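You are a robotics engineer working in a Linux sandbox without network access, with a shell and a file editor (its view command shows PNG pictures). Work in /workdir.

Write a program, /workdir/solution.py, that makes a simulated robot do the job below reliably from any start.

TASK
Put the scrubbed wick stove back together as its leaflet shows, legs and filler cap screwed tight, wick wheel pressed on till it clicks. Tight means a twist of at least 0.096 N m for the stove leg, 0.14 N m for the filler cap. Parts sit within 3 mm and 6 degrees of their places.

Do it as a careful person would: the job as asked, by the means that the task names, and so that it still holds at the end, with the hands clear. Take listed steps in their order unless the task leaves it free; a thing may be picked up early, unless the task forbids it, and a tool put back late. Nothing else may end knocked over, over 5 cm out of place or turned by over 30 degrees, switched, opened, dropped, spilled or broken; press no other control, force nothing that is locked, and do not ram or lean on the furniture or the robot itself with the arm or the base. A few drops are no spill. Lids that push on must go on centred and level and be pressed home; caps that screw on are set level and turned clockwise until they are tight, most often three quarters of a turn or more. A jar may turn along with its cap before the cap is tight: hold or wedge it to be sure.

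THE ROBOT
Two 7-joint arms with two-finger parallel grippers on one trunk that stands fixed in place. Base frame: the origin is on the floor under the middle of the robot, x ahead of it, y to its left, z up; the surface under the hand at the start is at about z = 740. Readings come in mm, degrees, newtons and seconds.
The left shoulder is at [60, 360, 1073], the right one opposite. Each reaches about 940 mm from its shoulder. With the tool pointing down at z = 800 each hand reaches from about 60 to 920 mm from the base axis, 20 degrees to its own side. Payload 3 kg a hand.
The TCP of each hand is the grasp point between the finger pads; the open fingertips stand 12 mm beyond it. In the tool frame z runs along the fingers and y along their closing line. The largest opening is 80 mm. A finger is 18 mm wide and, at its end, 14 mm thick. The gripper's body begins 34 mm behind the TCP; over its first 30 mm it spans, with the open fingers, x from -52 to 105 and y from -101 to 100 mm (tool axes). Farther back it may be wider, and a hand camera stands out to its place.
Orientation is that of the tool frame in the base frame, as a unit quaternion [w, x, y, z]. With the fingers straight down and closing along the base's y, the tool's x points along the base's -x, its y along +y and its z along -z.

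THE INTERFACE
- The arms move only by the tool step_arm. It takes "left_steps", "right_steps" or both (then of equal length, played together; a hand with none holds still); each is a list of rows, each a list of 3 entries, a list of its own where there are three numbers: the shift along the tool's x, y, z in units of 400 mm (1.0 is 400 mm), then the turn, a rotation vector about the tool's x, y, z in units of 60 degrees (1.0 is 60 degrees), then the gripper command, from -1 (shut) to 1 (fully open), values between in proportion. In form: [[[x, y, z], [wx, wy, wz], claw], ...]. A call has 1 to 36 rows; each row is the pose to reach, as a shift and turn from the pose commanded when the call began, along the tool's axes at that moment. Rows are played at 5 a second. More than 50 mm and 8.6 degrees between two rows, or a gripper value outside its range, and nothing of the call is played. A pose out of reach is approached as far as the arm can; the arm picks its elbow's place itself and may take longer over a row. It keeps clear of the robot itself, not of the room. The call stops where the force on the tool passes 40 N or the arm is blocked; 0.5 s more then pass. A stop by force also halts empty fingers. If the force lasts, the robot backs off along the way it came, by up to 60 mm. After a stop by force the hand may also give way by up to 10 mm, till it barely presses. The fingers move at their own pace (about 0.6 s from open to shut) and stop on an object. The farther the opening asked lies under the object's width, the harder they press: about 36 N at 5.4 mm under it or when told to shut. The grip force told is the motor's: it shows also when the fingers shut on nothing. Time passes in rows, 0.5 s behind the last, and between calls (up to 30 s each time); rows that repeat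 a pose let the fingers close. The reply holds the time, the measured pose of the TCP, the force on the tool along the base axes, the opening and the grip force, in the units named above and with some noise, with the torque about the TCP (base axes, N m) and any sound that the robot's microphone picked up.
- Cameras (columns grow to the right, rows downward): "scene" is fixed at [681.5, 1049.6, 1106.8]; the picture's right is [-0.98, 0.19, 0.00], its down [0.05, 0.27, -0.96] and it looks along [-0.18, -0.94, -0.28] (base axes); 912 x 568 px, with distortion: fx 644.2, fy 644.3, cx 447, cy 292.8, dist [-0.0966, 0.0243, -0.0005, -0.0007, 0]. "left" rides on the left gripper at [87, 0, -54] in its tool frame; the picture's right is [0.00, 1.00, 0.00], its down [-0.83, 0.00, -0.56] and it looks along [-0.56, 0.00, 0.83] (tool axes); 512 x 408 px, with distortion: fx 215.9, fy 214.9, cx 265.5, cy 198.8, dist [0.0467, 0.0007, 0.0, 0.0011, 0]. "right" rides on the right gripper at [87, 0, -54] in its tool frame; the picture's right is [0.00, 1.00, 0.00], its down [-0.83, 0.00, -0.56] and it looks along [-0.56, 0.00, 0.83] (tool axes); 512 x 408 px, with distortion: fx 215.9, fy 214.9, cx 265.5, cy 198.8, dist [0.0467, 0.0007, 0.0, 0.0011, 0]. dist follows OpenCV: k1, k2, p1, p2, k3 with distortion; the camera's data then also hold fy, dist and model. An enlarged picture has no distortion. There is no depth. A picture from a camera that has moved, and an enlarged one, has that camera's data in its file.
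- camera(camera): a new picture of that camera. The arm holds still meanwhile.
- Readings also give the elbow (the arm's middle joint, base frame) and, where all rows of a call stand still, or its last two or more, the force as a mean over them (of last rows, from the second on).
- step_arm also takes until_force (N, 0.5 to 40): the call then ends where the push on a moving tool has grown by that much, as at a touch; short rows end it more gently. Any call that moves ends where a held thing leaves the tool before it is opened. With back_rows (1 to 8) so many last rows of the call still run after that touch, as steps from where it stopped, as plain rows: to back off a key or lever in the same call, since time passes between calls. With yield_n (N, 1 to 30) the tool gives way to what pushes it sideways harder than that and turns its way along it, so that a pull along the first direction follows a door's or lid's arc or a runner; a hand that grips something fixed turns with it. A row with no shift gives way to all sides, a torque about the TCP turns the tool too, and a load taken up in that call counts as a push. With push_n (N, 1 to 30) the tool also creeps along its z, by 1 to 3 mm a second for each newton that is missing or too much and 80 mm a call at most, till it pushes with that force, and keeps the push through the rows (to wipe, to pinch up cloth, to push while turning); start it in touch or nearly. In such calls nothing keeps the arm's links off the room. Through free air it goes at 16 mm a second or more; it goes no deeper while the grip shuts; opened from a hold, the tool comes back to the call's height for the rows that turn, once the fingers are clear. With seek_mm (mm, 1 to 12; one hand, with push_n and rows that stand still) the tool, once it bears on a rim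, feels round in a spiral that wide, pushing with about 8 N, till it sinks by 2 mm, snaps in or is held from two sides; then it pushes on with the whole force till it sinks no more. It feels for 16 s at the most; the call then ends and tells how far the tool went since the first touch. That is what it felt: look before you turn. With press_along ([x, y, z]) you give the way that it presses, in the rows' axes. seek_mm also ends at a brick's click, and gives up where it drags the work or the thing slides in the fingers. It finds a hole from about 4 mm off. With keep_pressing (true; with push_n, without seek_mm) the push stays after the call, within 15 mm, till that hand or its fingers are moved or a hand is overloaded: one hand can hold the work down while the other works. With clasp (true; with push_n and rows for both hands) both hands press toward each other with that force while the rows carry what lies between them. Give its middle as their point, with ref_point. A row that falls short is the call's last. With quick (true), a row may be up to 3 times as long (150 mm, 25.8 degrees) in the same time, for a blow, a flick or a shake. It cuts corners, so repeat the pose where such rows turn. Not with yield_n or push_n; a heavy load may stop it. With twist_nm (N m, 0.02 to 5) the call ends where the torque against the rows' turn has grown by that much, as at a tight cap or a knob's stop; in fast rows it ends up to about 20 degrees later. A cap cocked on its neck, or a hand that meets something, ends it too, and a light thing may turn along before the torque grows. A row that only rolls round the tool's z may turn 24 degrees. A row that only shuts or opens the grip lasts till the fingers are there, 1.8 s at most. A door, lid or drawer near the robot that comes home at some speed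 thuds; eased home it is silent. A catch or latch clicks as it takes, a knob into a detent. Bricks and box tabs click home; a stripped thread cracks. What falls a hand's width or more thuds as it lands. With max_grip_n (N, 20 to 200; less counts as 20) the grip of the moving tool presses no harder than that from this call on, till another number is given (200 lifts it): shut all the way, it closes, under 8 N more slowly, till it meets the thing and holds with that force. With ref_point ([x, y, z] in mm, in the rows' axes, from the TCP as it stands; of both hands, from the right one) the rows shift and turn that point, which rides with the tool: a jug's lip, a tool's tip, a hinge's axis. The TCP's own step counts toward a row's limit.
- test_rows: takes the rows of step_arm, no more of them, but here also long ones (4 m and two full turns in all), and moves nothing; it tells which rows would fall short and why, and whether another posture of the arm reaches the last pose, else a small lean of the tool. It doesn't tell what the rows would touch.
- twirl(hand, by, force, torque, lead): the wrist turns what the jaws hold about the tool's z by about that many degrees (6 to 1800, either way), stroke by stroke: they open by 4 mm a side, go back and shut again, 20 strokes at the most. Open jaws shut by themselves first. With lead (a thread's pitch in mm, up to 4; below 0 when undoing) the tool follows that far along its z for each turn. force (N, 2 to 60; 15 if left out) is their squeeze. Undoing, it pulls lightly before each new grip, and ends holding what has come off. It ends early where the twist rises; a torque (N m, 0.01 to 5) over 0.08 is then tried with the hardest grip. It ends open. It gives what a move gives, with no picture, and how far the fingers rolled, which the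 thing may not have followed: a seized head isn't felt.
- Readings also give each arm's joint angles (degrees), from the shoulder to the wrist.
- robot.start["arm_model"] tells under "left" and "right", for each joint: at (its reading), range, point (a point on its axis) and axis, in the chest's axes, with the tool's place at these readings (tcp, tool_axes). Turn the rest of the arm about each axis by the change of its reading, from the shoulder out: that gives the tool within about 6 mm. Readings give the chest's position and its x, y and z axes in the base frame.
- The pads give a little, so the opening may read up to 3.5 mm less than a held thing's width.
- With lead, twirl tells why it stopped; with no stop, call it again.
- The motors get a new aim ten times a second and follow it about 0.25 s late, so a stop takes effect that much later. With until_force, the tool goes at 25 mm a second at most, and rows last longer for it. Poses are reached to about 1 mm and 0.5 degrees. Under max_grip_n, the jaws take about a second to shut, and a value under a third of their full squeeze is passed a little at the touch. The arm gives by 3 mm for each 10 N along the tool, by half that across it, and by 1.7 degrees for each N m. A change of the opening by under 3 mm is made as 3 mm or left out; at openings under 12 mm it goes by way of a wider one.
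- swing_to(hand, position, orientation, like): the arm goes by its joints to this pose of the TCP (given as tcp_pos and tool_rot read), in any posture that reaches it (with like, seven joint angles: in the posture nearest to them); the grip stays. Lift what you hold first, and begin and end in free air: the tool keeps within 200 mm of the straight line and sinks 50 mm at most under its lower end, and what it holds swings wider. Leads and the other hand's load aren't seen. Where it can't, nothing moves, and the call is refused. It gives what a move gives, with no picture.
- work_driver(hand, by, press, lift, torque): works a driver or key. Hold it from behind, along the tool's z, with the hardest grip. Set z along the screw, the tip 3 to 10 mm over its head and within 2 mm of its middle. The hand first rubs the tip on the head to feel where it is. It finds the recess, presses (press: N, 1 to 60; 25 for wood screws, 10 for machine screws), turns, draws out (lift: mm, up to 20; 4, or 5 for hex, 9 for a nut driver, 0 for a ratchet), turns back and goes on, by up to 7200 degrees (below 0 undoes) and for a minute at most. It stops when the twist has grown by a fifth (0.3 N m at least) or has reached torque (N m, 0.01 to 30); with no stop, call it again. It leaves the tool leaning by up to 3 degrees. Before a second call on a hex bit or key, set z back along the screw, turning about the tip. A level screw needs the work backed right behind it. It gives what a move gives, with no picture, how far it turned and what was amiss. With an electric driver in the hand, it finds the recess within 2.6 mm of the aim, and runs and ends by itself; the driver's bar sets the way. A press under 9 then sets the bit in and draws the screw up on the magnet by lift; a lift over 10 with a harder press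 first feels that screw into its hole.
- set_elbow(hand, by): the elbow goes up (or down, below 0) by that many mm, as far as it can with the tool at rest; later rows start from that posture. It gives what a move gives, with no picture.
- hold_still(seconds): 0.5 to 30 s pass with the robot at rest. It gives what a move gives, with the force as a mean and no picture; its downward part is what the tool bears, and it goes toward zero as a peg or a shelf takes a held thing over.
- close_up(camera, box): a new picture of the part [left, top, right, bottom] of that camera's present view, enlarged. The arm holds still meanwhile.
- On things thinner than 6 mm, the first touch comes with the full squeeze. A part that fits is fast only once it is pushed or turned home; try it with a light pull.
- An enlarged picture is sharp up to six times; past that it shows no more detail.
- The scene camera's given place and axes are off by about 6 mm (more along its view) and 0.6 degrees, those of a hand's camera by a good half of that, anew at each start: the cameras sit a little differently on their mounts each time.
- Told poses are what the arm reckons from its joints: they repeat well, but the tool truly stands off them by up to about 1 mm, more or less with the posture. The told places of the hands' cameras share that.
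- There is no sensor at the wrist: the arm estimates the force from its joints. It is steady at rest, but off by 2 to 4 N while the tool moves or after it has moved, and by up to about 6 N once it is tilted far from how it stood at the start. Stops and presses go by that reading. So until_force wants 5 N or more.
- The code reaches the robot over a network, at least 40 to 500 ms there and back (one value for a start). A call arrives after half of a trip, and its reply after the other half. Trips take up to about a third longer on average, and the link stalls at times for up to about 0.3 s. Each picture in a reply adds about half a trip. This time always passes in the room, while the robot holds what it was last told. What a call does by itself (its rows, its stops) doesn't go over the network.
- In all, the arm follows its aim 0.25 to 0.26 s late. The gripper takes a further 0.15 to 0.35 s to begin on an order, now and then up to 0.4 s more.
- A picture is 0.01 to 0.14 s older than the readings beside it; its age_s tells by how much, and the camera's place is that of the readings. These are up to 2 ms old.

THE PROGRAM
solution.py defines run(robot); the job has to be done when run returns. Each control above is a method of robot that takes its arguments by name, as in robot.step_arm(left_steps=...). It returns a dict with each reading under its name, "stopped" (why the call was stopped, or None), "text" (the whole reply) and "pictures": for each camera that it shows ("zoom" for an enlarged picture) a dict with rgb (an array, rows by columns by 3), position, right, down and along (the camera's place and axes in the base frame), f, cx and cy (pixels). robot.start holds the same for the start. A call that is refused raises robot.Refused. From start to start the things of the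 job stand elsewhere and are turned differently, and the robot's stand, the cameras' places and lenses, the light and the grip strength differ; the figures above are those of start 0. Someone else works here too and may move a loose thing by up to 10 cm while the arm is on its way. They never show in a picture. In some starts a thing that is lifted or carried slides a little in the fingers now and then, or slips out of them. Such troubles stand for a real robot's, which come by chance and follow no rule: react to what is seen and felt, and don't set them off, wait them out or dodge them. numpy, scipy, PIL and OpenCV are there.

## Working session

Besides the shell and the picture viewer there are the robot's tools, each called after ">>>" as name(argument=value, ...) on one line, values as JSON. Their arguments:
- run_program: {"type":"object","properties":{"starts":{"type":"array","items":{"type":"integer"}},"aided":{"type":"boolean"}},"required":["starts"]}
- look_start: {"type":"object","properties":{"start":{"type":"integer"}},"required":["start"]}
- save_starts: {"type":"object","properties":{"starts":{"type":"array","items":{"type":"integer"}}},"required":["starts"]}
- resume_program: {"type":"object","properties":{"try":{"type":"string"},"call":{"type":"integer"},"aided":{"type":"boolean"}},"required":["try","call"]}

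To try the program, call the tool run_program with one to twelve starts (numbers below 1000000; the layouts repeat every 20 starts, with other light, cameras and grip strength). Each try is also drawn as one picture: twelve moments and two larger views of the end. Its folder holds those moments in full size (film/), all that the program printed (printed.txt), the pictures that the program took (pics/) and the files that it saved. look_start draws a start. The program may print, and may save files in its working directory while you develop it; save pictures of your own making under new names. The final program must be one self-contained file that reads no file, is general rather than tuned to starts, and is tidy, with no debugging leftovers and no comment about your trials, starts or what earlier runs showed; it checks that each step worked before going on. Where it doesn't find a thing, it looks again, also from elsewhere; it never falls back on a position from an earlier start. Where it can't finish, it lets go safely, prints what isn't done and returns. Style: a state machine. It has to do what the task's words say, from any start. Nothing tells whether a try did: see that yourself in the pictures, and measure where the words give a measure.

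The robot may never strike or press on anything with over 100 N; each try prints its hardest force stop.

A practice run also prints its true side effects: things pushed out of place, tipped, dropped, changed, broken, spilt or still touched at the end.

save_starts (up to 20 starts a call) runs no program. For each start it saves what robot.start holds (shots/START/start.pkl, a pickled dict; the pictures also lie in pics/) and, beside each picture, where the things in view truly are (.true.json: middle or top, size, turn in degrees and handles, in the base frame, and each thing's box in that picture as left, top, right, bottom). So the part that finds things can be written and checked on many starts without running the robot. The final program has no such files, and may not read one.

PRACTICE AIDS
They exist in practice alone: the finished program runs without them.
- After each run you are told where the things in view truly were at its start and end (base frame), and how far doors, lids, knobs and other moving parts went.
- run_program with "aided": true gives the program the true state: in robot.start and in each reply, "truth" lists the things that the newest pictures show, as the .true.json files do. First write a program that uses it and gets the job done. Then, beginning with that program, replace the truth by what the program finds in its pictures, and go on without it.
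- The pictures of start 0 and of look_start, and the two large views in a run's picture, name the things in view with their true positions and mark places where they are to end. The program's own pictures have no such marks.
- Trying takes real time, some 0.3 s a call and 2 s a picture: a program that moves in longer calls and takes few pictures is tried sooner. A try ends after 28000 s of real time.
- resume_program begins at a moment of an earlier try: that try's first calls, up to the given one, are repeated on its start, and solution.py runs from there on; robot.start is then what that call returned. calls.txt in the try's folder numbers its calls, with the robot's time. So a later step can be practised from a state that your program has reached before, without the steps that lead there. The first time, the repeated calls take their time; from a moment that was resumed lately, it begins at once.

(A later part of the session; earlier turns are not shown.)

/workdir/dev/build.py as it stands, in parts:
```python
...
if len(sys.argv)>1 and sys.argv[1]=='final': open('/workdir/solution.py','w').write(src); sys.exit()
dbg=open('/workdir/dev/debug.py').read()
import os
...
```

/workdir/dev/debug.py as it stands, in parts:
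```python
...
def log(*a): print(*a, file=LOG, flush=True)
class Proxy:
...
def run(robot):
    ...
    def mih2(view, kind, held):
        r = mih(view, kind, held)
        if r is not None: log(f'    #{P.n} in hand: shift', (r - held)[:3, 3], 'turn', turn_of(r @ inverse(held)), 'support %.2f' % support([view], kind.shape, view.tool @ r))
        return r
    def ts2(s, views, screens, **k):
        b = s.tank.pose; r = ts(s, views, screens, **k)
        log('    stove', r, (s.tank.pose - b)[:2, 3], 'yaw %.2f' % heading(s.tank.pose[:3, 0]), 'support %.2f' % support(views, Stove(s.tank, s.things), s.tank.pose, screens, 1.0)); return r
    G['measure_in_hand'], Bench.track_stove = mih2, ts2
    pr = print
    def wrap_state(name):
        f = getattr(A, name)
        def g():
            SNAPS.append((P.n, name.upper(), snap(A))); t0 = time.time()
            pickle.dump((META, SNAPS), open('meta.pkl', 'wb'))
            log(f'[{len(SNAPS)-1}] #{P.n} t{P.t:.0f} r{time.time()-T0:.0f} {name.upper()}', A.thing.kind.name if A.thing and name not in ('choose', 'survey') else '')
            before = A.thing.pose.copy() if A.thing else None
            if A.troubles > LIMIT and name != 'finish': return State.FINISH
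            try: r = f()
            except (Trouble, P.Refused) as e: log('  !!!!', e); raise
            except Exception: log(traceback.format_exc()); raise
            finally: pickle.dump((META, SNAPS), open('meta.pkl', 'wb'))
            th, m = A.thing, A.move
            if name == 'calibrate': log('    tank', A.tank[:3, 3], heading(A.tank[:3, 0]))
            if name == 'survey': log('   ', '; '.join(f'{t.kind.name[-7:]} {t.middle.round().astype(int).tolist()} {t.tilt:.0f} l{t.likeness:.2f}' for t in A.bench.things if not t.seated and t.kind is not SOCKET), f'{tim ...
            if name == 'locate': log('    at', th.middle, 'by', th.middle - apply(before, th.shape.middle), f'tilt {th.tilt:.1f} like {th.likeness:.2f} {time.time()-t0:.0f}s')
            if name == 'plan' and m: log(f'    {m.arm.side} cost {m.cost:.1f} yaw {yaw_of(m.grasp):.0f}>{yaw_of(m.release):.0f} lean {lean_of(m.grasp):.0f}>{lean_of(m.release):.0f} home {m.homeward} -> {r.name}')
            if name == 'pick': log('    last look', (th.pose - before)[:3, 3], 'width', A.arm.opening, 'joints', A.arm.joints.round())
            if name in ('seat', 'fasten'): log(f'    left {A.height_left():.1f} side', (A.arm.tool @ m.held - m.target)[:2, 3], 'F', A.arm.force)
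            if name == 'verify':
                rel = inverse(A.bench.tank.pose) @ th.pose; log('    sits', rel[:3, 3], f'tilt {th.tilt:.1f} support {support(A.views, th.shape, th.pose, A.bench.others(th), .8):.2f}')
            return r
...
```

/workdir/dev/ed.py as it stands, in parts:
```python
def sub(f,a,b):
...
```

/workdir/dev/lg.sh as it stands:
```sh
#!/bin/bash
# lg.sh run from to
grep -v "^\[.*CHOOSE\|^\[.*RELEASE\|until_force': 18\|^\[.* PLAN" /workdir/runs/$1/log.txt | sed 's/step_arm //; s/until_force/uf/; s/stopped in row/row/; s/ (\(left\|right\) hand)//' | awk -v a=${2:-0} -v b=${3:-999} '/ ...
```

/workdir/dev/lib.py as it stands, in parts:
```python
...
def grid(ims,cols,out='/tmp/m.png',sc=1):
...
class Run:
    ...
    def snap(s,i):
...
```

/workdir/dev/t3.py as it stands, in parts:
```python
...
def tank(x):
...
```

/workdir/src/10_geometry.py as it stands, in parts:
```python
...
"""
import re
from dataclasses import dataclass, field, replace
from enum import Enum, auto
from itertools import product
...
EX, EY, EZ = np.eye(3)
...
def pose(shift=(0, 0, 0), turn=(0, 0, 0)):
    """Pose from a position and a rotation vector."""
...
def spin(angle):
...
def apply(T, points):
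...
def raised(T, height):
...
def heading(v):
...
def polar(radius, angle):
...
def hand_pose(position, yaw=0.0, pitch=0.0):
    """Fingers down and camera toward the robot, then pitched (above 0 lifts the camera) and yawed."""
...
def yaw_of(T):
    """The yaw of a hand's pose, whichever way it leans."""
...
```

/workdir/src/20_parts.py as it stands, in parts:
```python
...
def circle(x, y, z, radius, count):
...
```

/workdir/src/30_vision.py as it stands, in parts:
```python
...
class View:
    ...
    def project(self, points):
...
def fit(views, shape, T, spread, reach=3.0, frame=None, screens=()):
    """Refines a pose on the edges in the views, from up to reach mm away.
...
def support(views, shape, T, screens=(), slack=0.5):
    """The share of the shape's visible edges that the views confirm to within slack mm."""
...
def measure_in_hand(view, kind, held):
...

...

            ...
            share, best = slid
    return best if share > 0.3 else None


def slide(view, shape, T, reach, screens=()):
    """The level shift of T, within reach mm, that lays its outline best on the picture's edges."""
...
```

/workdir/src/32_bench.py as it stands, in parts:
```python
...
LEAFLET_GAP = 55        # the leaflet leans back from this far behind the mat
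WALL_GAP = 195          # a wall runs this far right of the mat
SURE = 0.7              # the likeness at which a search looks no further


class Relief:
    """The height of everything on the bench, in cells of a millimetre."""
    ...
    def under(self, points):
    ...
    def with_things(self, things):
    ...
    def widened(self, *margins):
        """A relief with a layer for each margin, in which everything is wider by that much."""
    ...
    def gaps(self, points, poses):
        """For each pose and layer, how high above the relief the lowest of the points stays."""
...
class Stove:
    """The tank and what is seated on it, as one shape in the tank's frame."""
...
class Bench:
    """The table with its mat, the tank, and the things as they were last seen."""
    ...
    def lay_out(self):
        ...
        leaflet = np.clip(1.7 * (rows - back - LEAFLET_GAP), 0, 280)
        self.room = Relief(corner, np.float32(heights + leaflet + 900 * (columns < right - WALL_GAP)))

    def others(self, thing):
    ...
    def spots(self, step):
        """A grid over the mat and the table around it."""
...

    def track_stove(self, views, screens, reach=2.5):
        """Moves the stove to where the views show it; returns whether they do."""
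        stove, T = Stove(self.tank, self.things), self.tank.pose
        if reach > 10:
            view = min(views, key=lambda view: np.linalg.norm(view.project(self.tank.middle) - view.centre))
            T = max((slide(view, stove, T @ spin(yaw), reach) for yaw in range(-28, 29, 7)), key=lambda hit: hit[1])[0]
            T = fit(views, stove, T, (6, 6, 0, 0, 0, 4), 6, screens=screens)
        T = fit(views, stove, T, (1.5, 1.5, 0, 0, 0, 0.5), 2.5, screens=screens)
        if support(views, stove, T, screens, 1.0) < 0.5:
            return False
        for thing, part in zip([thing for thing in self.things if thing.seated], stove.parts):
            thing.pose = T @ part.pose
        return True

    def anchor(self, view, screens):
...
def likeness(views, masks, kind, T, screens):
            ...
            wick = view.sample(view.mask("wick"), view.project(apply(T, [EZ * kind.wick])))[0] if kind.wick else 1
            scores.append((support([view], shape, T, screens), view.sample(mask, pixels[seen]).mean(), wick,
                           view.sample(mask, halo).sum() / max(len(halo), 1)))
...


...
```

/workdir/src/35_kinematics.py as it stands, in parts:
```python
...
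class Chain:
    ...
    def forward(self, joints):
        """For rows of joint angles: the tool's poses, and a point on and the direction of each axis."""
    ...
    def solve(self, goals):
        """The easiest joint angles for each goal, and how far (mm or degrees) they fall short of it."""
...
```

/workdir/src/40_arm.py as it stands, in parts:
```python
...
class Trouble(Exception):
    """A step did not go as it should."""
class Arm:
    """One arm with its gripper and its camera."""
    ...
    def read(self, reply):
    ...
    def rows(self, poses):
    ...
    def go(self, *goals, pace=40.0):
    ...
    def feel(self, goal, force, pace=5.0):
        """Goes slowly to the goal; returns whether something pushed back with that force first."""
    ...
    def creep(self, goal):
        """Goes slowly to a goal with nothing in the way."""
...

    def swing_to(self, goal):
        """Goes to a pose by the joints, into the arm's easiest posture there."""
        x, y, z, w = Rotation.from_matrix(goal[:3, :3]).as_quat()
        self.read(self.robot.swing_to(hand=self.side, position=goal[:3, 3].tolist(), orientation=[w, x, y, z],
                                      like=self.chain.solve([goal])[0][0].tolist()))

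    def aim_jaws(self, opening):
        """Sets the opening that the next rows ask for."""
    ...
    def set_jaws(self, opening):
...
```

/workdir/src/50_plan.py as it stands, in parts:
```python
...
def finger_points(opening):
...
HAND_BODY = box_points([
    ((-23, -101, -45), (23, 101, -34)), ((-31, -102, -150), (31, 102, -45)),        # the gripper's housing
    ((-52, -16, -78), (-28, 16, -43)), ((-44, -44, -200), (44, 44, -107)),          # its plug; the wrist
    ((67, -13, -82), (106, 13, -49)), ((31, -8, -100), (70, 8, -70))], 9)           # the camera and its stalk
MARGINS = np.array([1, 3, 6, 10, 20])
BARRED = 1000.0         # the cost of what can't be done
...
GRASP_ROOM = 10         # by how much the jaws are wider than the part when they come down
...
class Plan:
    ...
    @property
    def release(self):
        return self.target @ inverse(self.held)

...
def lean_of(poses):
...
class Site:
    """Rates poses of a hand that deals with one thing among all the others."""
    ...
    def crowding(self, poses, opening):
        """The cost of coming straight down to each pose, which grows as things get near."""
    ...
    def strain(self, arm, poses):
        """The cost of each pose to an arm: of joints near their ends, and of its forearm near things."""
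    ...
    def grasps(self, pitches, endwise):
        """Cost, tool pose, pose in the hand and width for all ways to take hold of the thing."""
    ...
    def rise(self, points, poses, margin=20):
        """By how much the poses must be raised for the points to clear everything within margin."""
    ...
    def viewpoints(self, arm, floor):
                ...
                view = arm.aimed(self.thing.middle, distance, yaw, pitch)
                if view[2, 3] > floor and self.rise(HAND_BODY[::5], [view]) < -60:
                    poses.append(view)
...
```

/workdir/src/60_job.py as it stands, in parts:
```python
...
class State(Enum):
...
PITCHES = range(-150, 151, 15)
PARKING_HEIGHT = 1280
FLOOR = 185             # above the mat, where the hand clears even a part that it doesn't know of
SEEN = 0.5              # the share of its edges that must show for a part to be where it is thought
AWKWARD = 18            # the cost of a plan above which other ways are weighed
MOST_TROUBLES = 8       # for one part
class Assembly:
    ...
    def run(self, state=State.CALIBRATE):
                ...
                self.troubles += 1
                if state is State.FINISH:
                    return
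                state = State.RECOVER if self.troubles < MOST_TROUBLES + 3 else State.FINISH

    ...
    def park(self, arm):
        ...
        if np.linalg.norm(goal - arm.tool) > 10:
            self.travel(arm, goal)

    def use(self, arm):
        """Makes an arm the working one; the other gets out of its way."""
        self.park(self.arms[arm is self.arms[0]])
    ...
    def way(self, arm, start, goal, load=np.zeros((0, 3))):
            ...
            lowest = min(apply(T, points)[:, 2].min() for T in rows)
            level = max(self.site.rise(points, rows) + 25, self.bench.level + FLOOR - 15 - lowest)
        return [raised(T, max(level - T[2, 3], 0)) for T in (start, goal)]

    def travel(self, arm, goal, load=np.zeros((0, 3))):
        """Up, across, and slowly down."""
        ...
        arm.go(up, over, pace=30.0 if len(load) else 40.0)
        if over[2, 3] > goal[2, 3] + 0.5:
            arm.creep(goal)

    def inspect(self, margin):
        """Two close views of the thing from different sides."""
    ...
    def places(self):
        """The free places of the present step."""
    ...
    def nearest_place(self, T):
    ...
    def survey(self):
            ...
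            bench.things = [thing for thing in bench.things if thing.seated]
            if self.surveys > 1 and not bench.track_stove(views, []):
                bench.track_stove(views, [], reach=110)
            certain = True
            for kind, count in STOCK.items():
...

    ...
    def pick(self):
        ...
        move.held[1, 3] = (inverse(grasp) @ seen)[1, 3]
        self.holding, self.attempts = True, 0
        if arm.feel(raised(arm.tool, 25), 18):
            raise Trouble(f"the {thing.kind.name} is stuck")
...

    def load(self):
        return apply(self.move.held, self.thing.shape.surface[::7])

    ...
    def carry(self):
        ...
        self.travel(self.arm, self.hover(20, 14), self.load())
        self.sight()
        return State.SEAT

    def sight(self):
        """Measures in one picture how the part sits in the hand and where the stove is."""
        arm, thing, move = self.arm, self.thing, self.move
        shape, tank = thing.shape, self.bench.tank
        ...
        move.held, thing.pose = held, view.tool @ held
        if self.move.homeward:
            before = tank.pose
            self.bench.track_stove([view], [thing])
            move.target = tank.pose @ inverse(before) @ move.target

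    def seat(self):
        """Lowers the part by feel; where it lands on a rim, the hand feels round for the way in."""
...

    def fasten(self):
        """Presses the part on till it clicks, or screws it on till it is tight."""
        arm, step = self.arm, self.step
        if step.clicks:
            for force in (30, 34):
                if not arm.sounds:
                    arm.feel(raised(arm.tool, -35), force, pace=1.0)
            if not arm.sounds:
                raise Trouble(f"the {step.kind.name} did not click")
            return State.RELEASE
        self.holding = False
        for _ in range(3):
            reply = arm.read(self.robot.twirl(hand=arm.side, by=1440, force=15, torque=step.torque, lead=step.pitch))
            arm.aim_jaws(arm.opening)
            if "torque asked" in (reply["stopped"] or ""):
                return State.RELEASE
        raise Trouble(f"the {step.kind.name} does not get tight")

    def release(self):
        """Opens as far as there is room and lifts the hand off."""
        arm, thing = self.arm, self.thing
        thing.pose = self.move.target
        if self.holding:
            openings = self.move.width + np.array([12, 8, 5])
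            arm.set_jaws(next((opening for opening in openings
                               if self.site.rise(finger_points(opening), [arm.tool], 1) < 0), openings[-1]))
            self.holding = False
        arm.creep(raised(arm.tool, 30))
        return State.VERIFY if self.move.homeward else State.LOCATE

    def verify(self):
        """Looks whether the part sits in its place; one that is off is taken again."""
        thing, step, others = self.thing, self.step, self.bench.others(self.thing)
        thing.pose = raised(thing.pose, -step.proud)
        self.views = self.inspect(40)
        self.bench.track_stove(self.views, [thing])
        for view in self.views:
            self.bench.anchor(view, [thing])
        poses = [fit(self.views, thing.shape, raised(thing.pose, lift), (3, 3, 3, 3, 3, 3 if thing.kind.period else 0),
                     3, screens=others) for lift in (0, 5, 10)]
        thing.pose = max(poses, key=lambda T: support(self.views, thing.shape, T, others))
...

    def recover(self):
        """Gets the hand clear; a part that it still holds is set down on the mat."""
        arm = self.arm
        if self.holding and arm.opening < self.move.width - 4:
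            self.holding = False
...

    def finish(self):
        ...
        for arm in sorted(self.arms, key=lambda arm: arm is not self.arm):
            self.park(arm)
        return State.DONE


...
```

```bash
cd /workdir && W=220 dev/lg.sh 017_start3 | tail -150
```

```text
[22] #140 t387 r608 PICK leg
    last look [-0.62  0.61 -0.  ] width 18.0 joints [-31. -23.  48. 165.  32.  34. -69.]
[23] #148 t405 r624 CARRY leg
    #151 in hand: shift [-0.24 -0.76  0.33] turn [ 0.52 -0.21  0.  ] support 0.66
    stove True [-0.37  0.81] yaw 0.16 support 0.91
[24] #151 t414 r634 SEAT leg
    #154 in hand: shift [-0.24  1.26  0.11] turn [-0.47 -0.02  0.  ] support 0.55
    stove True [-0.18  0.04] yaw 0.34 support 0.94
    #156 {'uf': 7} p[409.9, -132.2, 932.1] F[1.9, 0.1, 1.8] w18.0 row 6: touch
    left -3.4 side [ 0.46 -0.43] F [1.9 0.1 1.8]
[25] #156 t423 r645 FASTEN leg
    #157 twirl {'hand': 'left', 'by': 1440, 'force': 15, 'torque': 0.14, 'lead': 1} p[410.0, -132.7, 928.5] F[1.8, -0.1, 0.3] w29.0 fingers rolled: 1070.0 | strokes: 7
    #158 twirl {'hand': 'left', 'by': 1440, 'force': 15, 'torque': 0.14, 'lead': 1} p[410.2, -132.8, 927.3] F[0.7, 0.3, 0.3] w28.8 fingers rolled: 312.0 | strokes: 4 | stopped: the twist at the wrist rose to the torque a
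    left -8.2 side [ 0.22 -0.68] F [0.7 0.3 0.3]
[27] #159 t523 r897 VERIFY leg
    stove True [-0.37 -0.73] yaw 0.56 support 0.96
    sits [-45.35 -79.35  51.24] tilt 0.6 support 0.86
[29] #163 t531 r906 LOCATE leg
    at [394.21 349.86 823.35] by [ 0.58 -0.13 -0.02] tilt 0.6 like 0.64 10s
    left cost 5.9 yaw -83>-79 lean 1>0 home True -> PICK
[31] #168 t540 r917 PICK leg
    last look [ 0.07  0.26 -0.  ] width 17.8 joints [ -45.  -27.   55.  166.   39.   37. -108.]
[32] #176 t557 r941 CARRY leg
    #179 in hand: shift [ 0.23 -0.83  0.36] turn [0.41 0.03 0.  ] support 0.72
    stove True [ 0.49 -0.18] yaw 0.38 support 0.86
[33] #179 t565 r953 SEAT leg
    #182 in hand: shift [ 0.68 -0.2   0.11] turn [0.08 0.3  0.  ] support 0.70
    stove True [-0.15  0.2 ] yaw 0.11 support 0.86
    #184 {'uf': 7} p[409.5, 23.5, 939.3] F[1.3, -1.3, 2.2] w17.8 row 3: touch
    #185 {'push_n': 8, 'seek_mm': 4, 'press_along': [0.0, -0.01, 1.0]} p[408.4, 23.6, 932.2] F[1.5, -1.3, 1.5] w17.8 the left tool went since the first touch: [-1.3, 0.1, -7.0] | row 3: it sank and bears again, or is hel
    left -3.1 side [-0.92 -0.48] F [ 1.5 -1.3  1.5]
[34] #185 t577 r985 FASTEN leg
    #186 twirl {'hand': 'left', 'by': 1440, 'force': 15, 'torque': 0.14, 'lead': 1} p[408.9, 23.0, 928.3] F[1.4, -1.0, -0.4] w28.5 fingers rolled: 1050.0 | strokes: 7
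    #187 twirl {'hand': 'left', 'by': 1440, 'force': 15, 'torque': 0.14, 'lead': 1} p[408.0, 23.8, 926.3] F[0.9, -0.2, -0.3] w28.5 fingers rolled: 355.0 | strokes: 5 | stopped: the twist at the wrist rose to the torque a
    left -9.0 side [-1.33 -1.88] F [ 0.9 -0.2 -0.3]
[36] #188 t686 r1239 VERIFY leg
    stove True [ 0.26 -0.68] yaw 0.19 support 0.77
    sits [-44.59  77.21  51.25] tilt 0.5 support 0.81
[38] #192 t692 r1244 LOCATE narrow sleeve
    at [622.2  -52.36 785.25] by [-0.94 -0.86  1.  ] tilt 0.0 like 0.41 15s
    left cost 3.6 yaw -24>0 lean 0>0 home True -> PICK
[40] #199 t707 r1262 PICK narrow sleeve
    last look [-0.22  0.16 -0.  ] width 55.5 joints [ 14.  46.  27.  90. -25.  50.  27.]
[41] #207 t728 r1280 CARRY narrow sleeve
    #210 in hand: shift [-0.78  0.49  1.54] turn [-0.32  0.24 -0.  ] support 0.94
    stove True [-0.74  1.04] yaw 0.26 support 0.93
[42] #210 t737 r1290 SEAT narrow sleeve
    #213 in hand: shift [-0.51 -0.05  0.27] turn [ 0.11 -0.12 -0.  ] support 0.94
    stove True [0.03 0.04] yaw 0.41 support 0.94
    #215 {'uf': 7} p[452.7, -54.5, 900.2] F[0.7, 0.3, 2.0] w55.5 
    left -0.0 side [ 0.11 -0.65] F [0.7 0.3 2. ]
[44] #217 t750 r1311 VERIFY narrow sleeve
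    stove True [-0.27  0.  ] yaw 0.51 support 0.90
    sits [-1.94 -1.64 74.28] tilt 2.0 support 0.80
    left cost 4.9 yaw 5>1 lean 17>15 home True -> PICK
[46] #222 t758 r1320 PICK narrow sleeve
    last look [-0.2  -0.12  0.  ] width 55.2 joints [ 11.  25.  35. 113.  -1.  57.  50.]
[47] #230 t778 r1339 CARRY narrow sleeve
    #233 in hand: shift [-2.38  0.72 -0.5 ] turn [-0.83 -1.67 -0.  ] support 0.96
    stove True [-0.19  0.04] yaw 0.34 support 0.95
[48] #233 t783 r1348 SEAT narrow sleeve
    #236 in hand: shift [ 0.08 -0.05  0.02] turn [0.05 0.11 0.  ] support 0.97
    stove True [-0.09  0.06] yaw 0.35 support 0.95
    #238 {'uf': 7} p[452.6, -54.0, 895.9] F[1.8, -0.5, 0.7] w55.2 
    left 0.4 side [ 0.01 -0.27] F [ 1.8 -0.5  0.7]
[50] #240 t796 r1363 VERIFY narrow sleeve
    stove True [-0.13 -0.12] yaw 0.31 support 0.87
    sits [-1.7  -0.87 74.29] tilt 1.8 support 0.80
[52] #244 t803 r1371 LOCATE wide sleeve
    at [641.73  83.57 786.25] by [-0.44 -0.83  1.67] tilt 0.0 like 0.44 10s
    left cost 5.0 yaw -0>0 lean 0>0 home True -> PICK
[54] #250 t816 r1387 PICK wide sleeve
    last look [-0.41  0.27 -0.  ] width 3.0 joints [  4.  32.  18. 111. -15.  39.  31.]
[55] #258 t836 r1404 CARRY wide sleeve
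    #261 in hand: shift [0.2  0.47 0.43] turn [ 0.03  0.2  -0.04] support 0.59
    stove True [0.55 0.07] yaw 0.78 support 0.84
[56] #261 t844 r1416 SEAT wide sleeve
    #264 in hand: shift [-1.37  0.4   0.29] turn [-0.13 -0.48 -0.48] support 0.61
    stove True [-0.31  0.36] yaw 0.44 support 0.90
    #266 {'uf': 7} p[452.7, -6.5, 901.0] F[0.0, -1.0, 0.8] w3.0 
    left 0.2 side [ 0.23 -0.09] F [ 0.  -1.   0.8]
[58] #268 t858 r1437 VERIFY wide sleeve
    stove True [-0.12 -0.27] yaw 0.54 support 0.74
    sits [-0.31  0.57 74.09] tilt 0.7 support 0.85
[60] #273 t872 r1450 LOCATE jacket
    at [ 647.84 -219.9   798.4 ] by [-0.45 -0.13  0.31] tilt 0.0 like 0.78 9s
    right cost 2.4 yaw 130>131 lean 0>0 home True -> PICK
[62] #278 t883 r1463 PICK jacket
    last look [ 0.94 -0.06 -0.  ] width 3.2 joints [  -6.   36.   24.  102.  -19.   47. -103.]
[63] #286 t901 r1481 CARRY jacket
    #289 in hand: shift [ 1.17 -1.17  0.82] turn [ 0.77  0.1  -0.61] support 0.93
    stove True [0.44 0.1 ] yaw 0.28 support 0.70
[64] #289 t906 r1490 SEAT jacket
    #292 in hand: shift [ 0.   -0.09 -0.03] turn [ 0.06 -0.01 -0.01] support 0.91
    stove True [ 0.28 -0.1 ] yaw 0.18 support 0.64
    #294 {'uf': 7} p[498.5, -16.8, 923.2] F[-1.6, -0.2, -2.4] w3.2 
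    left 0.2 side [0.21 0.16] F [-1.6 -0.2 -2.4]
[66] #296 t926 r1516 VERIFY jacket
    stove True [-0.32 -0.08] yaw -0.05 support 0.65
    sits [ 0.35 -0.03 75.07] tilt 0.2 support 0.92
[68] #301 t933 r1523 LOCATE flame spreader
    at [ 416.19 -504.05  760.48] by [-0.29 -0.29  1.12] tilt 21.0 like 0.82 12s
    right cost 4.9 yaw 90>60 lean 21>0 home True -> PICK
[70] #307 t947 r1536 PICK flame spreader
    last look [ 0.01 -1.8  -0.  ] width 13.0 joints [ -19.   14.   -6.  149.   39.   33. -152.]
[71] #315 t972 r1556 CARRY flame spreader
    #318 in hand: shift [-0.33 -0.05  0.61] turn [ 0.08 -0.92  0.  ] support 0.88
    stove True [0.09 0.06] yaw -0.07 support 0.75
[72] #318 t980 r1567 SEAT flame spreader
    #321 in hand: shift [0.07 0.02 0.45] turn [-0.04  0.73  0.  ] support 0.91
    stove True [-0.19 -0.01] yaw 0.32 support 0.74
    #323 {'uf': 7} p[452.7, -54.2, 914.9] F[-3.3, 0.6, 0.8] w13.0 
    left -0.1 side [-0.77 -0.07] F [-3.3  0.6  0.8]
[74] #325 t993 r1583 VERIFY flame spreader
    stove True [-0.09 -0.12] yaw -0.29 support 0.75
    sits [ -0.49   0.22 138.11] tilt 0.2 support 0.95
[76] #330 t1005 r1595 LOCATE top plate
    at [597.91 265.35 757.55] by [-0.51  0.6   1.24] tilt 0.0 like 0.89 11s
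    left cost 2.4 yaw -50>-50 lean 0>0 home True -> PICK
[78] #335 t1015 r1608 PICK top plate
    last look [-0.26 -0.13 -0.  ] width 46.8 joints [-25.  40.  28. 113. -32.  35. -25.]
[79] #343 t1038 r1641 CARRY top plate
    #346 in hand: shift [0.57 0.15 0.09] turn [-0.14  0.59  0.42] support 0.75
    stove True [ 0.07 -0.22] yaw 0.60 support 0.74
[80] #346 t1045 r1655 SEAT top plate
    #349 in hand: shift [ 0.1   0.02 -0.1 ] turn [0.02 0.07 0.13] support 0.80
    stove True [-0.33 -0.19] yaw 0.81 support 0.76
    #351 {'uf': 7} p[515.7, 1.3, 952.0] F[1.3, -0.7, -0.6] w46.8 
    left 0.6 side [-0.2   0.26] F [ 1.3 -0.7 -0.6]
[82] #353 t1056 r1678 VERIFY top plate
    stove True [-0.66  0.72] yaw 0.82 support 0.75
    sits [  0.78  -1.4  186.  ] tilt 0.2 support 0.80
[84] #358 t1072 r1691 LOCATE pot stand
    at [ 648.54 -467.44  765.04] by [-0.2   0.14  0.6 ] tilt 6.9 like 0.79 11s
    right cost 4.2 yaw 105>91 lean 7>0 home True -> PICK
[86] #363 t1083 r1705 PICK pot stand
    last look [ 0.44 -0.26 -0.  ] width 7.8 joints [-62.  40.  46. 123. -40.  40. -94.]
[87] #371 t1106 r1732 CARRY pot stand
    #374 in hand: shift [1.75 0.5  2.56] turn [-0.93  0.08  1.27] support 0.60
    stove True [ 1.19 -0.29] yaw 0.69 support 0.67
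[88] #374 t1113 r1744 SEAT pot stand
    #377 in hand: shift [0.08 0.35 0.21] turn [-0.35 -0.36  0.92] support 0.49
    stove True [-0.13 -0.1 ] yaw 0.69 support 0.56
    #379 {'uf': 7} p[383.1, -55.5, 960.2] F[-1.2, -2.2, -1.8] w7.8 
    left 0.8 side [ 0.13 -0.57] F [-1.2 -2.2 -1.8]
[90] #381 t1126 r1775 VERIFY pot stand
    stove True [-0.05  0.06] yaw 0.38 support 0.76
    sits [  0.65  -0.6  188.66] tilt 0.1 support 0.83
[92] #385 t1132 r1782 FINISH pot stand
END 1137.3 1785
```

```bash
cd /workdir && grep -h "until_force': 18" runs/01[67]*/log.txt | sed 's/.*F\[/F[/' | awk '{print $3,$4,$5,$6,$7,$8}' | tr '\n' ';' | cut -c1-1500; echo; W=250 dev/lg.sh 016_start0 | grep -A3 "FASTEN" | cut -c1-250 | head -30
```

```text
0.0] w21.1    ;-0.1] w24.4    ;-0.4] w30.4    ;-0.8] w10.9    ;-0.9] w10.9    ;-1.6] w10.9    ;-1.3] w10.6    ;-0.6] w10.6    ;-0.3] w10.9    ;-1.2] w10.9    ;-1.7] w10.9    ;-0.9] w10.9    ;-1.1] w10.6    ;-1.7] w10.9    ;-1.6] w10.9    ;-1.2] w10.9    ;0.4] w20.8    ;0.2] w25.2    ;-0.7] w31.1    ;0.1] w10.9    ;-0.1] w10.7    ;0.9] w10.9    ;-0.5] w10.7    ;-0.8] w10.7    ;-0.3] w10.7    ;-1.7] w48.5    ;-2.7] w17.8    ;-1.9] w17.8    ;-13.1] w17.8    ;-1.7] w48.8    ;-2.2] w17.5    ;-0.8] w18.0    ;-1.5] w17.8    ;-1.9] w55.5    ;-2.2] w55.2    ;-1.6] w3.0    ;-3.7] w3.2    ;-3.7] w13.0    ;-2.8] w46.8    ;-6.5] w7.8    ;-4.0] w48.6    ;-1.7] w17.7    ;-1.1] w17.9    ;-0.3] w18.0    ;-1.3] w48.6    ;-2.7] w17.7    ;-1.5] w17.7    ;-2.2] w17.9    ;-0.6] w55.5    ;-1.7] w3.4    ;-1.0] w2.7    ;-1.6] w3.6    ;

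[16] #115 t226 FASTEN wick wheel
    #116 {'uf': 30} p[605.2, -20.8, 822.0] F[-4.0, 0.1, 4.0] w24.1 heard: snap | row 15: the force on the tool changed by as much as was asked; the commanded pose now lies on the row's line, as far along as the tool got
    left -3.0 side [ 0.19 -1.64] F [-4.   0.1  4. ]
[18] #119 t234 VERIFY wick wheel
--
[31] #186 t394 FASTEN filler cap
    #187 twirl {'hand': 'right', 'by': 1440, 'force': 15, 'torque': 0.2, 'lead': 2} p[471.8, 44.0, 826.8] F[3.4, 0.9, 0.7] w47.9 fingers rolled: 699.0 | strokes: 7 | stopped: the twist at the wrist rose to the torque asked for
    left -4.0 side [ 0.28 -1.05] F [3.4 0.9 0.7]
[33] #188 t459 VERIFY filler cap
```

```bash
cd /workdir && python - <<'E'
import sys; sys.path.insert(0,'dev')
from ed import sub
# relief
sub('src/32_bench.py','''WALL_GAP = 195          # a wall runs this far right of the mat
''','''WALL_GAP = 195          # a wall runs this far right of the mat
SILL_GAP = 150          # and, along the mat's front half, a window sill this far
''')
sub('src/32_bench.py','''        self.room = Relief(corner, np.float32(heights + leaflet + 900 * (columns < right - WALL_GAP)))
''','''        wall = columns < right - np.where(rows < (front + back) / 2 + 20, SILL_GAP, WALL_GAP)
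        self.room = Relief(corner, np.float32(heights + leaflet + 900 * wall))
''')
sub('src/32_bench.py','''    def track_stove(self, views, screens, reach=2.5):
        """Moves the stove to where the views show it; returns whether they do."""
        stove, T = Stove(self.tank, self.things), self.tank.pose
        if reach > 10:
            view = min(views, key=lambda view: np.linalg.norm(view.project(self.tank.middle) - view.centre))
            T = max((slide(view, stove, T @ spin(yaw), reach) for yaw in range(-28, 29, 7)), key=lambda hit: hit[1])[0]
            T = fit(views, stove, T, (6, 6, 0, 0, 0, 4), 6, screens=screens)
        T = fit(views, stove, T, (1.5, 1.5, 0, 0, 0, 0.5), 2.5, screens=screens)
        if support(views, stove, T, screens, 1.0) < 0.5:
            return False
        for thing, part in zip([thing for thing in self.things if thing.seated], stove.parts):
            thing.pose = T @ part.pose
        return True
''','''    def track_stove(self, views, screens, reach=0):
        """Moves the stove to where the views show it, up to reach mm away; returns whether they do."""
        stove = Stove(self.tank, self.things)

        def attempt(T):
            T = fit(views, stove, T, (1.5, 1.5, 0, 0, 0, 0.5), 2.5, screens=screens)
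            return support(views, stove, T, screens, 1.0), T

        share, best = attempt(self.tank.pose)
        if reach and share < 0.7:
            view = min(views, key=lambda view: np.linalg.norm(view.project(self.tank.middle) - view.centre))
            starts = [self.tank.pose @ spin(yaw) for yaw in np.linspace(-reach, reach, 9) / 4]
            T, _ = max((slide(view, stove, T, reach, screens) for T in starts), key=lambda hit: hit[1])
            moved = attempt(fit(views, stove, T, (6, 6, 0, 0, 0, 4), 2 + reach / 25, screens=screens))
            if moved[0] > share + 0.12:
                share, best = moved
        if share < 0.45:
            return False
        for thing, part in zip([thing for thing in self.things if thing.seated], stove.parts):
            thing.pose = best @ part.pose
        return True
''')
sub('src/32_bench.py','scores.append((support([view], shape, T, screens), view','scores.append((support([view], shape, T, screens, 0.9), view')
sub('src/60_job.py','''            if self.surveys > 1 and not bench.track_stove(views, []):
                bench.track_stove(views, [], reach=110)
''','''            bench.track_stove(views, [], 110)
''')
# in hand
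sub('src/30_vision.py','return best if share > 0.3 else None','return best if share > 0.35 else None')
# posture
sub('src/40_arm.py','''    def swing_to(self, goal):
        """Goes to a pose by the joints, into the arm's easiest posture there."""
        x, y, z, w = Rotation.from_matrix(goal[:3, :3]).as_quat()
        self.read(self.robot.swing_to(hand=self.side, position=goal[:3, 3].tolist(), orientation=[w, x, y, z],
                                      like=self.chain.solve([goal])[0][0].tolist()))
''','''    def lift_elbow(self):
        """Raises the elbow, which swings out little by little as the arm follows rows."""
        postures = np.vstack([self.joints, self.chain.solve([self.tool])[0]])
        now, easy = self.chain.forward(postures)[1][:, 3]
        if np.linalg.norm(easy - now) > 40 and easy[2] > now[2]:
            self.read(self.robot.set_elbow(hand=self.side, by=float(easy[2] - now[2] + 5)))

    def unwind(self):
        """Goes by the joints into the easiest posture; the tool needs free air for it."""
        easy = self.chain.solve([self.tool])[0][0]
        if abs(easy - self.joints).max() > 25:
            x, y, z, w = Rotation.from_matrix(self.tool[:3, :3]).as_quat()
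            self.read(self.robot.swing_to(hand=self.side, position=self.tool[:3, 3].tolist(),
                                          orientation=[w, x, y, z], like=easy.tolist()))

    def twirl(self, angle, torque, pitch):
        """Turns what the jaws hold along a thread; returns whether the twist rose to the torque."""
        reply = self.robot.twirl(hand=self.side, by=angle, force=15, torque=torque, lead=pitch * np.sign(angle))
        self.read(reply)
        self.aim_jaws(self.opening)
        return "torque asked" in (reply["stopped"] or "")
''')
sub('src/60_job.py','''            self.travel(arm, goal)

    def use''','''            self.travel(arm, goal)
            arm.unwind()

    def use''')
sub('src/60_job.py','''            level = max(self.site.rise(points, rows) + 25, self.bench.level + FLOOR - 15 - lowest)
''','''            level = np.clip(self.site.rise(points, rows) + 25, self.bench.level + FLOOR - 15 - lowest, PARKING_HEIGHT)
''')
sub('src/60_job.py','''        if over[2, 3] > goal[2, 3] + 0.5:
''','''        arm.lift_elbow()
        if over[2, 3] > goal[2, 3] + 0.5:
''')
E
grep -n "wall" /workdir/src/50_plan.py; sed -n 1,12p dev/prof.py
```

```text
exec(open('/workdir/dev/lib.py').read())
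def profile(v,T,zs,rs):
    """unwarped picture of the silhouette plane: rows z, columns signed r"""
    eye=apply(inverse(T),v.eye); reach=np.hypot(*eye[:2]); h=heading(eye)
    P=np.array([[(*polar(abs(r),h+np.sign(r)*np.degrees(np.arccos(min(abs(r)/reach,1)))),z) for r in rs] for z in zs])
    return v.sample(v.rgb.astype(np.float32),v.project(apply(T,P)))
```

```bash
cd /workdir && python - <<'E'
import sys; sys.path.insert(0,'dev')
from ed import sub
sub('src/60_job.py','self.bench.level + FLOOR - 15 - lowest, PARKING_HEIGHT)','self.bench.level + FLOOR - 15 - lowest, CEILING)')
sub('src/60_job.py','PARKING_HEIGHT = 1280\n','PARKING_HEIGHT = 1280\nCEILING = 1170          # at which the hand and its load clear everything but the wall\n')
sub('src/50_plan.py','self.rise(HAND_BODY[::5], [view]) < -60','self.rise(HAND_SWEEP, [view]) < -60')
sub('src/50_plan.py','MARGINS = ','HAND_SWEEP = np.vstack([circle(0, 0, -34, radius, 24) for radius in (50, 106)])      # the housing as it rolls\nMARGINS = ')
sub('src/60_job.py','''        self.holding, self.attempts = True, 0
        if arm.feel''','''        if self.in_place():
            if self.step.clicks:
                move.target = seen
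                return State.FASTEN
            if self.step.torque:
                self.unscrew()
        self.holding, self.attempts = True, 0
        if arm.feel''')
sub('src/60_job.py','''    def load(self):''','''    def in_place(self):
        """Whether the part is on or about one of its places."""
        return np.linalg.norm((self.nearest_place(self.thing.pose)[1] - self.thing.pose)[:3, 3]) < 12

    def unscrew(self):
        for _ in range(3):
            self.arm.twirl(-1440, 2 * self.step.torque, self.step.pitch)
            if self.arm.opening < self.move.width + 3:
                self.arm.set_jaws(0)
                return
        raise Trouble(f"the {self.thing.kind.name} does not come off")

    def load(self):''')
sub('src/60_job.py','''        self.sight()
        return State.SEAT

    def sight(self):
        """Measures in one picture how the part sits in the hand and where the stove is."""
''','''        if not self.sight(25) and self.move.homeward:
            raise Trouble("the stove is not where it was")
        return State.SEAT

    def sight(self, reach=0):
        """Measures in one picture how the part sits in the hand and, if it shows, where the stove is."""
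''')
sub('src/60_job.py','''        if self.move.homeward:
            before = tank.pose
            self.bench.track_stove([view], [thing])
            move.target = tank.pose @ inverse(before) @ move.target
''','''        before = tank.pose
        shown = move.homeward and self.bench.track_stove([view], [thing], reach)
        move.target = tank.pose @ inverse(before) @ move.target
        return shown
''')
s=open('src/60_job.py').read()
a=s.index('    def fasten(self):'); b=s.index('    def release(self):')
s=s[:a]+'''    def fasten(self):
        """Presses the part on till it clicks, or screws it on till it is tight."""
        arm, step = self.arm, self.step
        self.holding = False
        if step.torque:
            if not any(arm.twirl(1440, step.torque, step.pitch) for _ in range(3)):
                raise Trouble(f"the {step.kind.name} does not get tight")
            return State.RELEASE
        if not arm.sounds:
            arm.feel(raised(arm.tool, -20), 30, pace=1.0)
        self.let_go()
        if not arm.sounds:
            top = apply(self.nearest_place(self.move.target)[1], EZ * step.kind.shape.height)
            arm.creep(raised(arm.tool, 30))
            arm.aim_jaws(0)
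            arm.go(hand_pose(top + EZ * 30, yaw_of(arm.tool)), pace=10)
            arm.feel(raised(arm.tool, -35), 34, pace=1.5)
        if not arm.sounds:
            raise Trouble(f"the {step.kind.name} did not click")
        return State.RELEASE

    def let_go(self):
        """Opens the jaws as far as there is room."""
        openings = self.move.width + np.array([12, 8, 5])
        self.arm.set_jaws(next((opening for opening in openings
                                if self.site.rise(finger_points(opening), [self.arm.tool], 1) < 0), openings[-1]))
        self.holding = False

    def release(self):
        """Lets go of the part and lifts the hand off."""
        self.thing.pose = self.move.target
        if self.holding:
            self.let_go()
        self.arm.creep(raised(self.arm.tool, 30))
        return State.VERIFY if self.move.homeward else State.LOCATE

    def verify(self):
        """Looks whether the part sits in its place; one that is off is taken again."""
        thing, step, others = self.thing, self.step, self.bench.others(self.thing)
        shape, period = thing.shape, thing.kind.period
        thing.pose = self.nearest_place(thing.pose)[1]
        self.views = self.inspect(40)
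        self.bench.track_stove(self.views, [thing], 25)
        for view in self.views:
            self.bench.anchor(view, [thing])
        index, place = self.nearest_place(thing.pose)
        options = []
        for lift, lean, trust in ((0, 0, 1), (0, 3, 0.88), (5, 3, 0.88), (10, 3, 0.88)):
            T = fit(self.views, shape, raised(place, lift), (3, 3, 3, lean, lean, 3 * bool(period)), 3, screens=others)
            options.append((trust * support(self.views, shape, T, others, 0.8), T))
        share, thing.pose = max(options, key=lambda option: option[0])
        if share < SEEN and not (step.torque or step.clicks):
            raise Trouble(f"the {thing.kind.name} does not show in its place")
        off = inverse(place) @ thing.pose
        gap = max(np.linalg.norm(off[:2, 3]), off[2, 3])
        angle = max(thing.tilt, abs(heading(off[:3, 0])) * bool(period))
        if share >= SEEN and not step.clicks and (gap > min(2.2 + 0.3 * thing.tries, 3) or angle > 5):
            print(f"the {thing.kind.name} is {gap:.1f} mm and {angle:.0f} degrees off")
            thing.tries += 1
            self.troubles += 1
            return State.PLAN if self.troubles < MOST_TROUBLES else State.FINISH
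        thing.pose = place @ pose(off[:3, 3] * (0.5, 0.5, 0) * (share >= SEEN))
        thing.seated, self.troubles = True, 0
        self.site = Site(self.bench)
        del step.spots[index]
        if not step.spots:
            del self.todo[0]
        return State.CHOOSE

'''+s[s.index('    def recover(self):'):]
open('src/60_job.py','w').write(s)
sub('src/60_job.py','if self.holding and arm.opening < self.move.width - 4:','if self.holding and arm.opening < max(self.move.width - 4, 0.4 * self.move.width):')
sub('src/60_job.py','''            self.park(arm)
        return State.DONE''','''            with suppress(Trouble, self.robot.Refused):
                self.park(arm)
        return State.DONE''')
sub('src/60_job.py','''                if state is State.FINISH:
                    return
''','')
sub('src/10_geometry.py','import re\n','import re\nfrom contextlib import suppress\n')
sub('src/60_job.py','''            if self.step.clicks:
                move.target = seen
''','''            if self.step.clicks:
                move.target, arm.sounds = seen, ""
''')
sub('dev/debug.py','''    def ts2(s, views, screens, **k):
        b = s.tank.pose; r = ts(s, views, screens, **k)''','''    def ts2(s, views, screens, *k):
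        b = s.tank.pose; r = ts(s, views, screens, *k)''')
sub('dev/debug.py','''    pr = print
''','''    pr = print
    anchor = Bench.anchor; sup = support
''')
sub('dev/debug.py','''                rel = inverse(A.bench.tank.pose) @ th.pose; log('    sits', rel[:3, 3], f'tilt {th.tilt:.1f} support {support(A.views, th.shape, th.pose, A.bench.others(th), .8):.2f}')''',
'''                O = A.bench.others(th); T = fit(A.views, th.shape, th.pose, (3, 3, 3, 0, 0, 0), 3, screens=O)
                rel = inverse(A.bench.tank.pose) @ T; log('    sits', rel[:3, 3], f'tilt {th.tilt:.1f} support {support(A.views, th.shape, T, O, .8):.2f}', r.name)''')
E
sed -i '/anchor = Bench.anchor; sup = support/d' dev/debug.py
cat > /tmp/p5.py <<'E'
exec(open('/workdir/dev/lib.py').read())
R=Run('017_start5')
for i,(n,st,_) in enumerate(R.snaps):
    d=R.snap(i)
    if st=='PLAN' and d['th'].kind.name=='narrow sleeve': break
b=d['b']; th=d['th']; print(th.middle,th.tilt,th.pose[:3,2],b.mat,b.tank.pose[:3,3])
class FakeRobot:
    Refused=KeyError
    def __init__(s,n): s.start=pickle.load(open(f'/workdir/shots/{n%20}/start.pkl','rb'))
arms=[Arm(FakeRobot(5),s) for s in('left','right')]
site=Site(b,th); G=site.grasps(PITCHES,True); print(len(G))
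for arm in arms:
    P=np.array([g[1] for g in G]); j,short=arm.chain.solve(P); st=site.strain(arm,P)
    for k in np.argsort(short)[:8]: print(arm.side,G[k][0].round(1),P[k,:3,3].round(),yaw_of(P[k]).round(),lean_of(P[k]).round(),P[k,:3,2],short[k].round(1),st[k].round(1),j[k].round())
E
python /tmp/p5.py; W=250 dev/lg.sh 017_start5 | grep -A8 "LOCATE narrow" | head -30
```

```text
[870.1   19.97 779.58] 15.666485199392595 [ 0.27 -0.    0.96] [[ 489. -395.]
 [ 849.  486.]] [604.34  45.73 748.18]
70
left 9.5 [880.  20. 816.] -35.0 49.0 [ 0.5  -0.56 -0.66] 0.0 1006.8 [ 10.  78.  25.  49.  21.  15. -46.]
left 11.5 [879.  20. 811.] -35.0 49.0 [ 0.5  -0.56 -0.66] 0.0 1006.8 [ 10.  78.  25.  49.  21.  15. -47.]
left 11.5 [879.  20. 811.] 145.0 49.0 [ 0.5  -0.56 -0.66] 3.6 1010.8 [   1.   84.   42.   50.  -15.   14. -203.]
left 9.5 [880.  20. 816.] 145.0 49.0 [ 0.5  -0.56 -0.66] 3.6 1010.7 [   1.   84.   42.   50.  -15.   15. -203.]
left 9.8 [879.  20. 812.] 161.0 16.0 [ 0.22 -0.17 -0.96] 34.4 1005.9 [  21.   85.    4.   42.    1.   60. -179.]
left 7.7 [879.  20. 812.] 152.0 18.0 [ 0.18 -0.25 -0.95] 34.4 1006.8 [  19.   86.    7.   42.    3.   61. -190.]
left 7.7 [879.  20. 812.] -28.0 18.0 [ 0.18 -0.25 -0.95] 34.8 1005.5 [ 20.  86.   5.  42.   5.  61. -11.]
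left 9.8 [879.  20. 812.] -19.0 16.0 [ 0.22 -0.17 -0.96] 34.8 1005.3 [21. 85.  3. 42.  2. 60.  1.]
right 6.1 [881.  20. 817.] 9.0 15.0 [ 0.24  0.09 -0.97] 72.4 1005.5 [25. 87. -1. 42. -1. 65. 16.]
right 6.1 [881.  20. 817.] -171.0 15.0 [ 0.24  0.09 -0.97] 74.9 1005.7 [  25.   87.    0.   42.   -2.   65. -163.]
right 12.0 [881.  20. 817.] -144.0 34.0 [ 0.33  0.45 -0.83] 104.3 1009.9 [  18.   86.   16.   42.    6.   41. -203.]
right 6.7 [879.  20. 812.] -152.0 18.0 [ 0.18  0.25 -0.95] 112.9 1007.1 [  22.   90.    7.   42.    3.   65. -187.]
right 10.4 [881.  20. 817.] -162.0 31.0 [ 0.45  0.24 -0.86] 115.2 1006.0 [  24.   83.    3.   42.   -1.   36. -174.]
right 10.4 [881.  20. 817.] 18.0 31.0 [ 0.45  0.24 -0.86] 115.7 1005.6 [24. 83.  1. 42.  1. 36.  6.]
right 11.5 [879.  20. 812.] -144.0 34.0 [ 0.33  0.45 -0.83] 117.4 1009.6 [  18.   84.   16.   42.    6.   39. -203.]
right 5.8 [879.  20. 812.] 18.0 16.0 [ 0.22  0.17 -0.96] 118.7 1006.0 [24. 90.  2. 42.  2. 65.  5.]
[38] #183 t606 r1274 LOCATE narrow sleeve
    at [870.1   19.97 779.58] by [0.11 1.17 1.26] tilt 15.7 like 0.43 8s
  !!!! no way to take the narrow sleeve
[40] #188 t612 r1282 RECOVER narrow sleeve
    #190 {'uf': 25} p[767.4, 26.4, 1026.5] F[0.9, -0.5, -0.4] w79.7 
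[41] #190 t619 r1287 SURVEY 
    stove True [0.2  0.18] yaw 0.24 support 0.76
    p plate [790, 437, 756] 0 l0.83; jacket [795, -101, 797] 0 l0.76; t stand [760, -289, 763] 0 l0.84;  sleeve [776, 246, 789] 0 l0.62;  sleeve [868, 18, 779] 17 l0.62; preader [588, -287, 760] 0 l0.99; ler cap [551, -380, 760] 0 l0.94; trainer [632
[43] #220 t688 r1403 LOCATE narrow sleeve
    at [868.66  19.59 780.09] by [0.49 1.23 0.74] tilt 17.4 like 0.41 7s
  !!!! no way to take the narrow sleeve
[45] #225 t696 r1410 RECOVER narrow sleeve
    #227 {'uf': 25} p[764.9, 25.2, 1026.6] F[0.2, -0.9, -2.3] w79.7 
[46] #227 t703 r1415 SURVEY 
    stove True [-0.26 -0.11] yaw 0.39 support 0.77
    p plate [790, 437, 756] 0 l0.92; jacket [795, -101, 796] 0 l0.76; t stand [760, -289, 763] 0 l0.89;  sleeve [778, 245, 783] 0 l0.68;  sleeve [871, 19, 775] 89 l0.62; preader [588, -287, 760] 0 l0.98; ler cap [551, -380, 760] 0 l0.95; trainer [632
[48] #257 t771 r1537 LOCATE narrow sleeve
    at [870.04  19.71 779.5 ] by [-0.55  1.01  4.72] tilt 15.6 like 0.42 8s
  !!!! no way to take the narrow sleeve
[50] #262 t778 r1545 RECOVER narrow sleeve
[51] #262 t778 r1545 FINISH narrow sleeve
END 785.0 1549
```

```bash
cd /workdir && cat >> /tmp/p5.py <<'E'
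kind,T=th.kind,th.pose; own=b.ground.with_things([th]).widened(0,3)
T=pose(T[:3,3],EZ*heading(T[:3,2]))@pose(turn=EY*th.tilt); grip=kind.grip
fingers,line=finger_points(grip.width+GRASP_ROOM),np.outer(np.arange(*grip.band,.5),EZ)
for angle in (330,150):
  frame=T@spin(angle)
  for pitch in range(-75,76,15):
    for tip in grip.tips:
        along,aslant=polar(1,pitch); grasp=frame@hand_pose((0,0,tip+max(12*along,-7*along)+9*abs(aslant)),0,pitch)
        if grasp[0,2]<0.1: continue
        gap=min(site.layers.gaps(fingers,[grasp])[0,0],own.gaps(fingers,[grasp])[0,0]); g0=gap
        grasp=raised(grasp,max(1.5-gap,0)); x,_,z=apply(inverse(grasp)@frame,line).T
        contact=.5*((abs(x)<7.8)&(abs(z-2.5)<8.3)).sum()
        j,short=arms[0].chain.solve([grasp]); pts=arms[0].chain.forward(j)[1]; fa=np.linspace(pts[:,3],pts[:,4],7)
        print(angle,pitch,tip,'lean %.0f roll %.2f gap %.1f contact %.1f own %.1f crowd %.1f short %.0f'%(lean_of(grasp),grasp[2,1],g0,contact,own.gaps(HAND_BODY,[grasp])[0,1],site.crowding([grasp],67)[0],short[0]),(fa[...,2]-site.wide.under(fa)[...,0]).round()[3:,0],fa[-1,0].round())
E
python /tmp/p5.py | tail -n +20
```

```text
330 -75 54 lean 62 roll -0.14 gap 30.0 contact 12.0 own -9.6 crowd 1004.5 short 0 [  -1.  -43.  -73. -104.] [671. 100. 843.]
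330 -75 59 lean 62 roll -0.14 gap 29.9 contact 7.0 own -4.8 crowd 1004.5 short 0 [  3. -38. -65. -99.] [672. 100. 848.]
330 -60 54 lean 47 roll -0.14 gap 29.8 contact 11.0 own 8.8 crowd 1004.5 short 0 [ 37.   9.  84. -46.] [688.  99. 900.]
330 -60 59 lean 47 roll -0.14 gap 29.2 contact 6.0 own 13.6 crowd 1004.5 short 0 [ 41.  13.  88. -42.] [689.  99. 905.]
330 -45 54 lean 32 roll -0.14 gap 28.4 contact 12.0 own 14.0 crowd 1004.5 short 46 [ 35.  13. 104. -31.] [707. 104. 916.]
330 -45 59 lean 32 roll -0.14 gap 30.7 contact 7.0 own 18.0 crowd 4.5 short 48 [ 37.  16. 107. -27.] [708. 104. 919.]
330 -30 54 lean 18 roll -0.14 gap 30.2 contact 13.5 own 20.6 crowd 1.5 short 35 [ -17.  -45.   41. -101.] [687. 108. 846.]
330 -30 59 lean 18 roll -0.14 gap 28.3 contact 8.5 own 23.4 crowd 0.5 short 35 [-15. -43.  44. -98.] [688. 108. 848.]
150 30 54 lean 18 roll 0.14 gap 30.2 contact 13.5 own 20.6 crowd 1.5 short 34 [ -16.  -44.   40. -101.] [686. 105. 846.]
150 30 59 lean 18 roll 0.14 gap 28.3 contact 8.5 own 23.4 crowd 0.5 short 35 [-14. -42.  43. -98.] [687. 105. 849.]
150 45 54 lean 32 roll 0.14 gap 28.4 contact 12.0 own 14.0 crowd 1004.5 short 45 [ 35.  13. 104. -30.] [707. 104. 916.]
150 45 59 lean 32 roll 0.14 gap 30.7 contact 7.0 own 18.0 crowd 4.5 short 47 [ 37.  16. 107. -27.] [708. 104. 919.]
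150 60 54 lean 47 roll 0.14 gap 29.8 contact 11.0 own 8.8 crowd 1004.5 short 0 [ 35.   7.  92. -49.] [689. 104. 898.]
150 60 59 lean 47 roll 0.14 gap 29.2 contact 6.0 own 13.6 crowd 1004.5 short 0 [ 39.  11.  97. -44.] [691. 104. 903.]
150 75 54 lean 62 roll 0.14 gap 30.0 contact 12.0 own 5.3 crowd 1004.5 short 0 [130. -48. -68. -98.] [675. 111. 837.]
150 75 59 lean 62 roll 0.14 gap 29.9 contact 7.0 own 10.1 crowd 1004.5 short 0 [134. -43. -63. -94.] [676. 111. 842.]
```

```bash
cd /workdir && ls runs/017_start3 runs/017_start3/film | head -40; python - <<'E'
exec(open('/workdir/dev/lib.py').read())
ims=[np.array(Image.open(f).convert('RGB')) for f in sorted(glob.glob('/workdir/runs/017_start3/film/*'))]
print([i.shape for i in ims])
grid([ims[k] for k in (2,5,8,10)],2,sc=0.9)
E
```

```text
runs/017_start3:
all.txt
calls.txt
film
film.png
log.txt
meta.pkl
pics
printed.txt
solution.py

runs/017_start3/film:
00_0s.png
01_29s.png
02_51s.png
03_82s.png
04_136s.png
05_179s.png
06_228s.png
07_381s.png
08_521s.png
09_759s.png
10_941s.png
11_1138s.png
[(400, 640, 3), (400, 640, 3), (400, 640, 3), (400, 640, 3), (400, 640, 3), (400, 640, 3), (400, 640, 3), (400, 640, 3), (400, 640, 3), (400, 640, 3), (400, 640, 3), (400, 640, 3)]
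```

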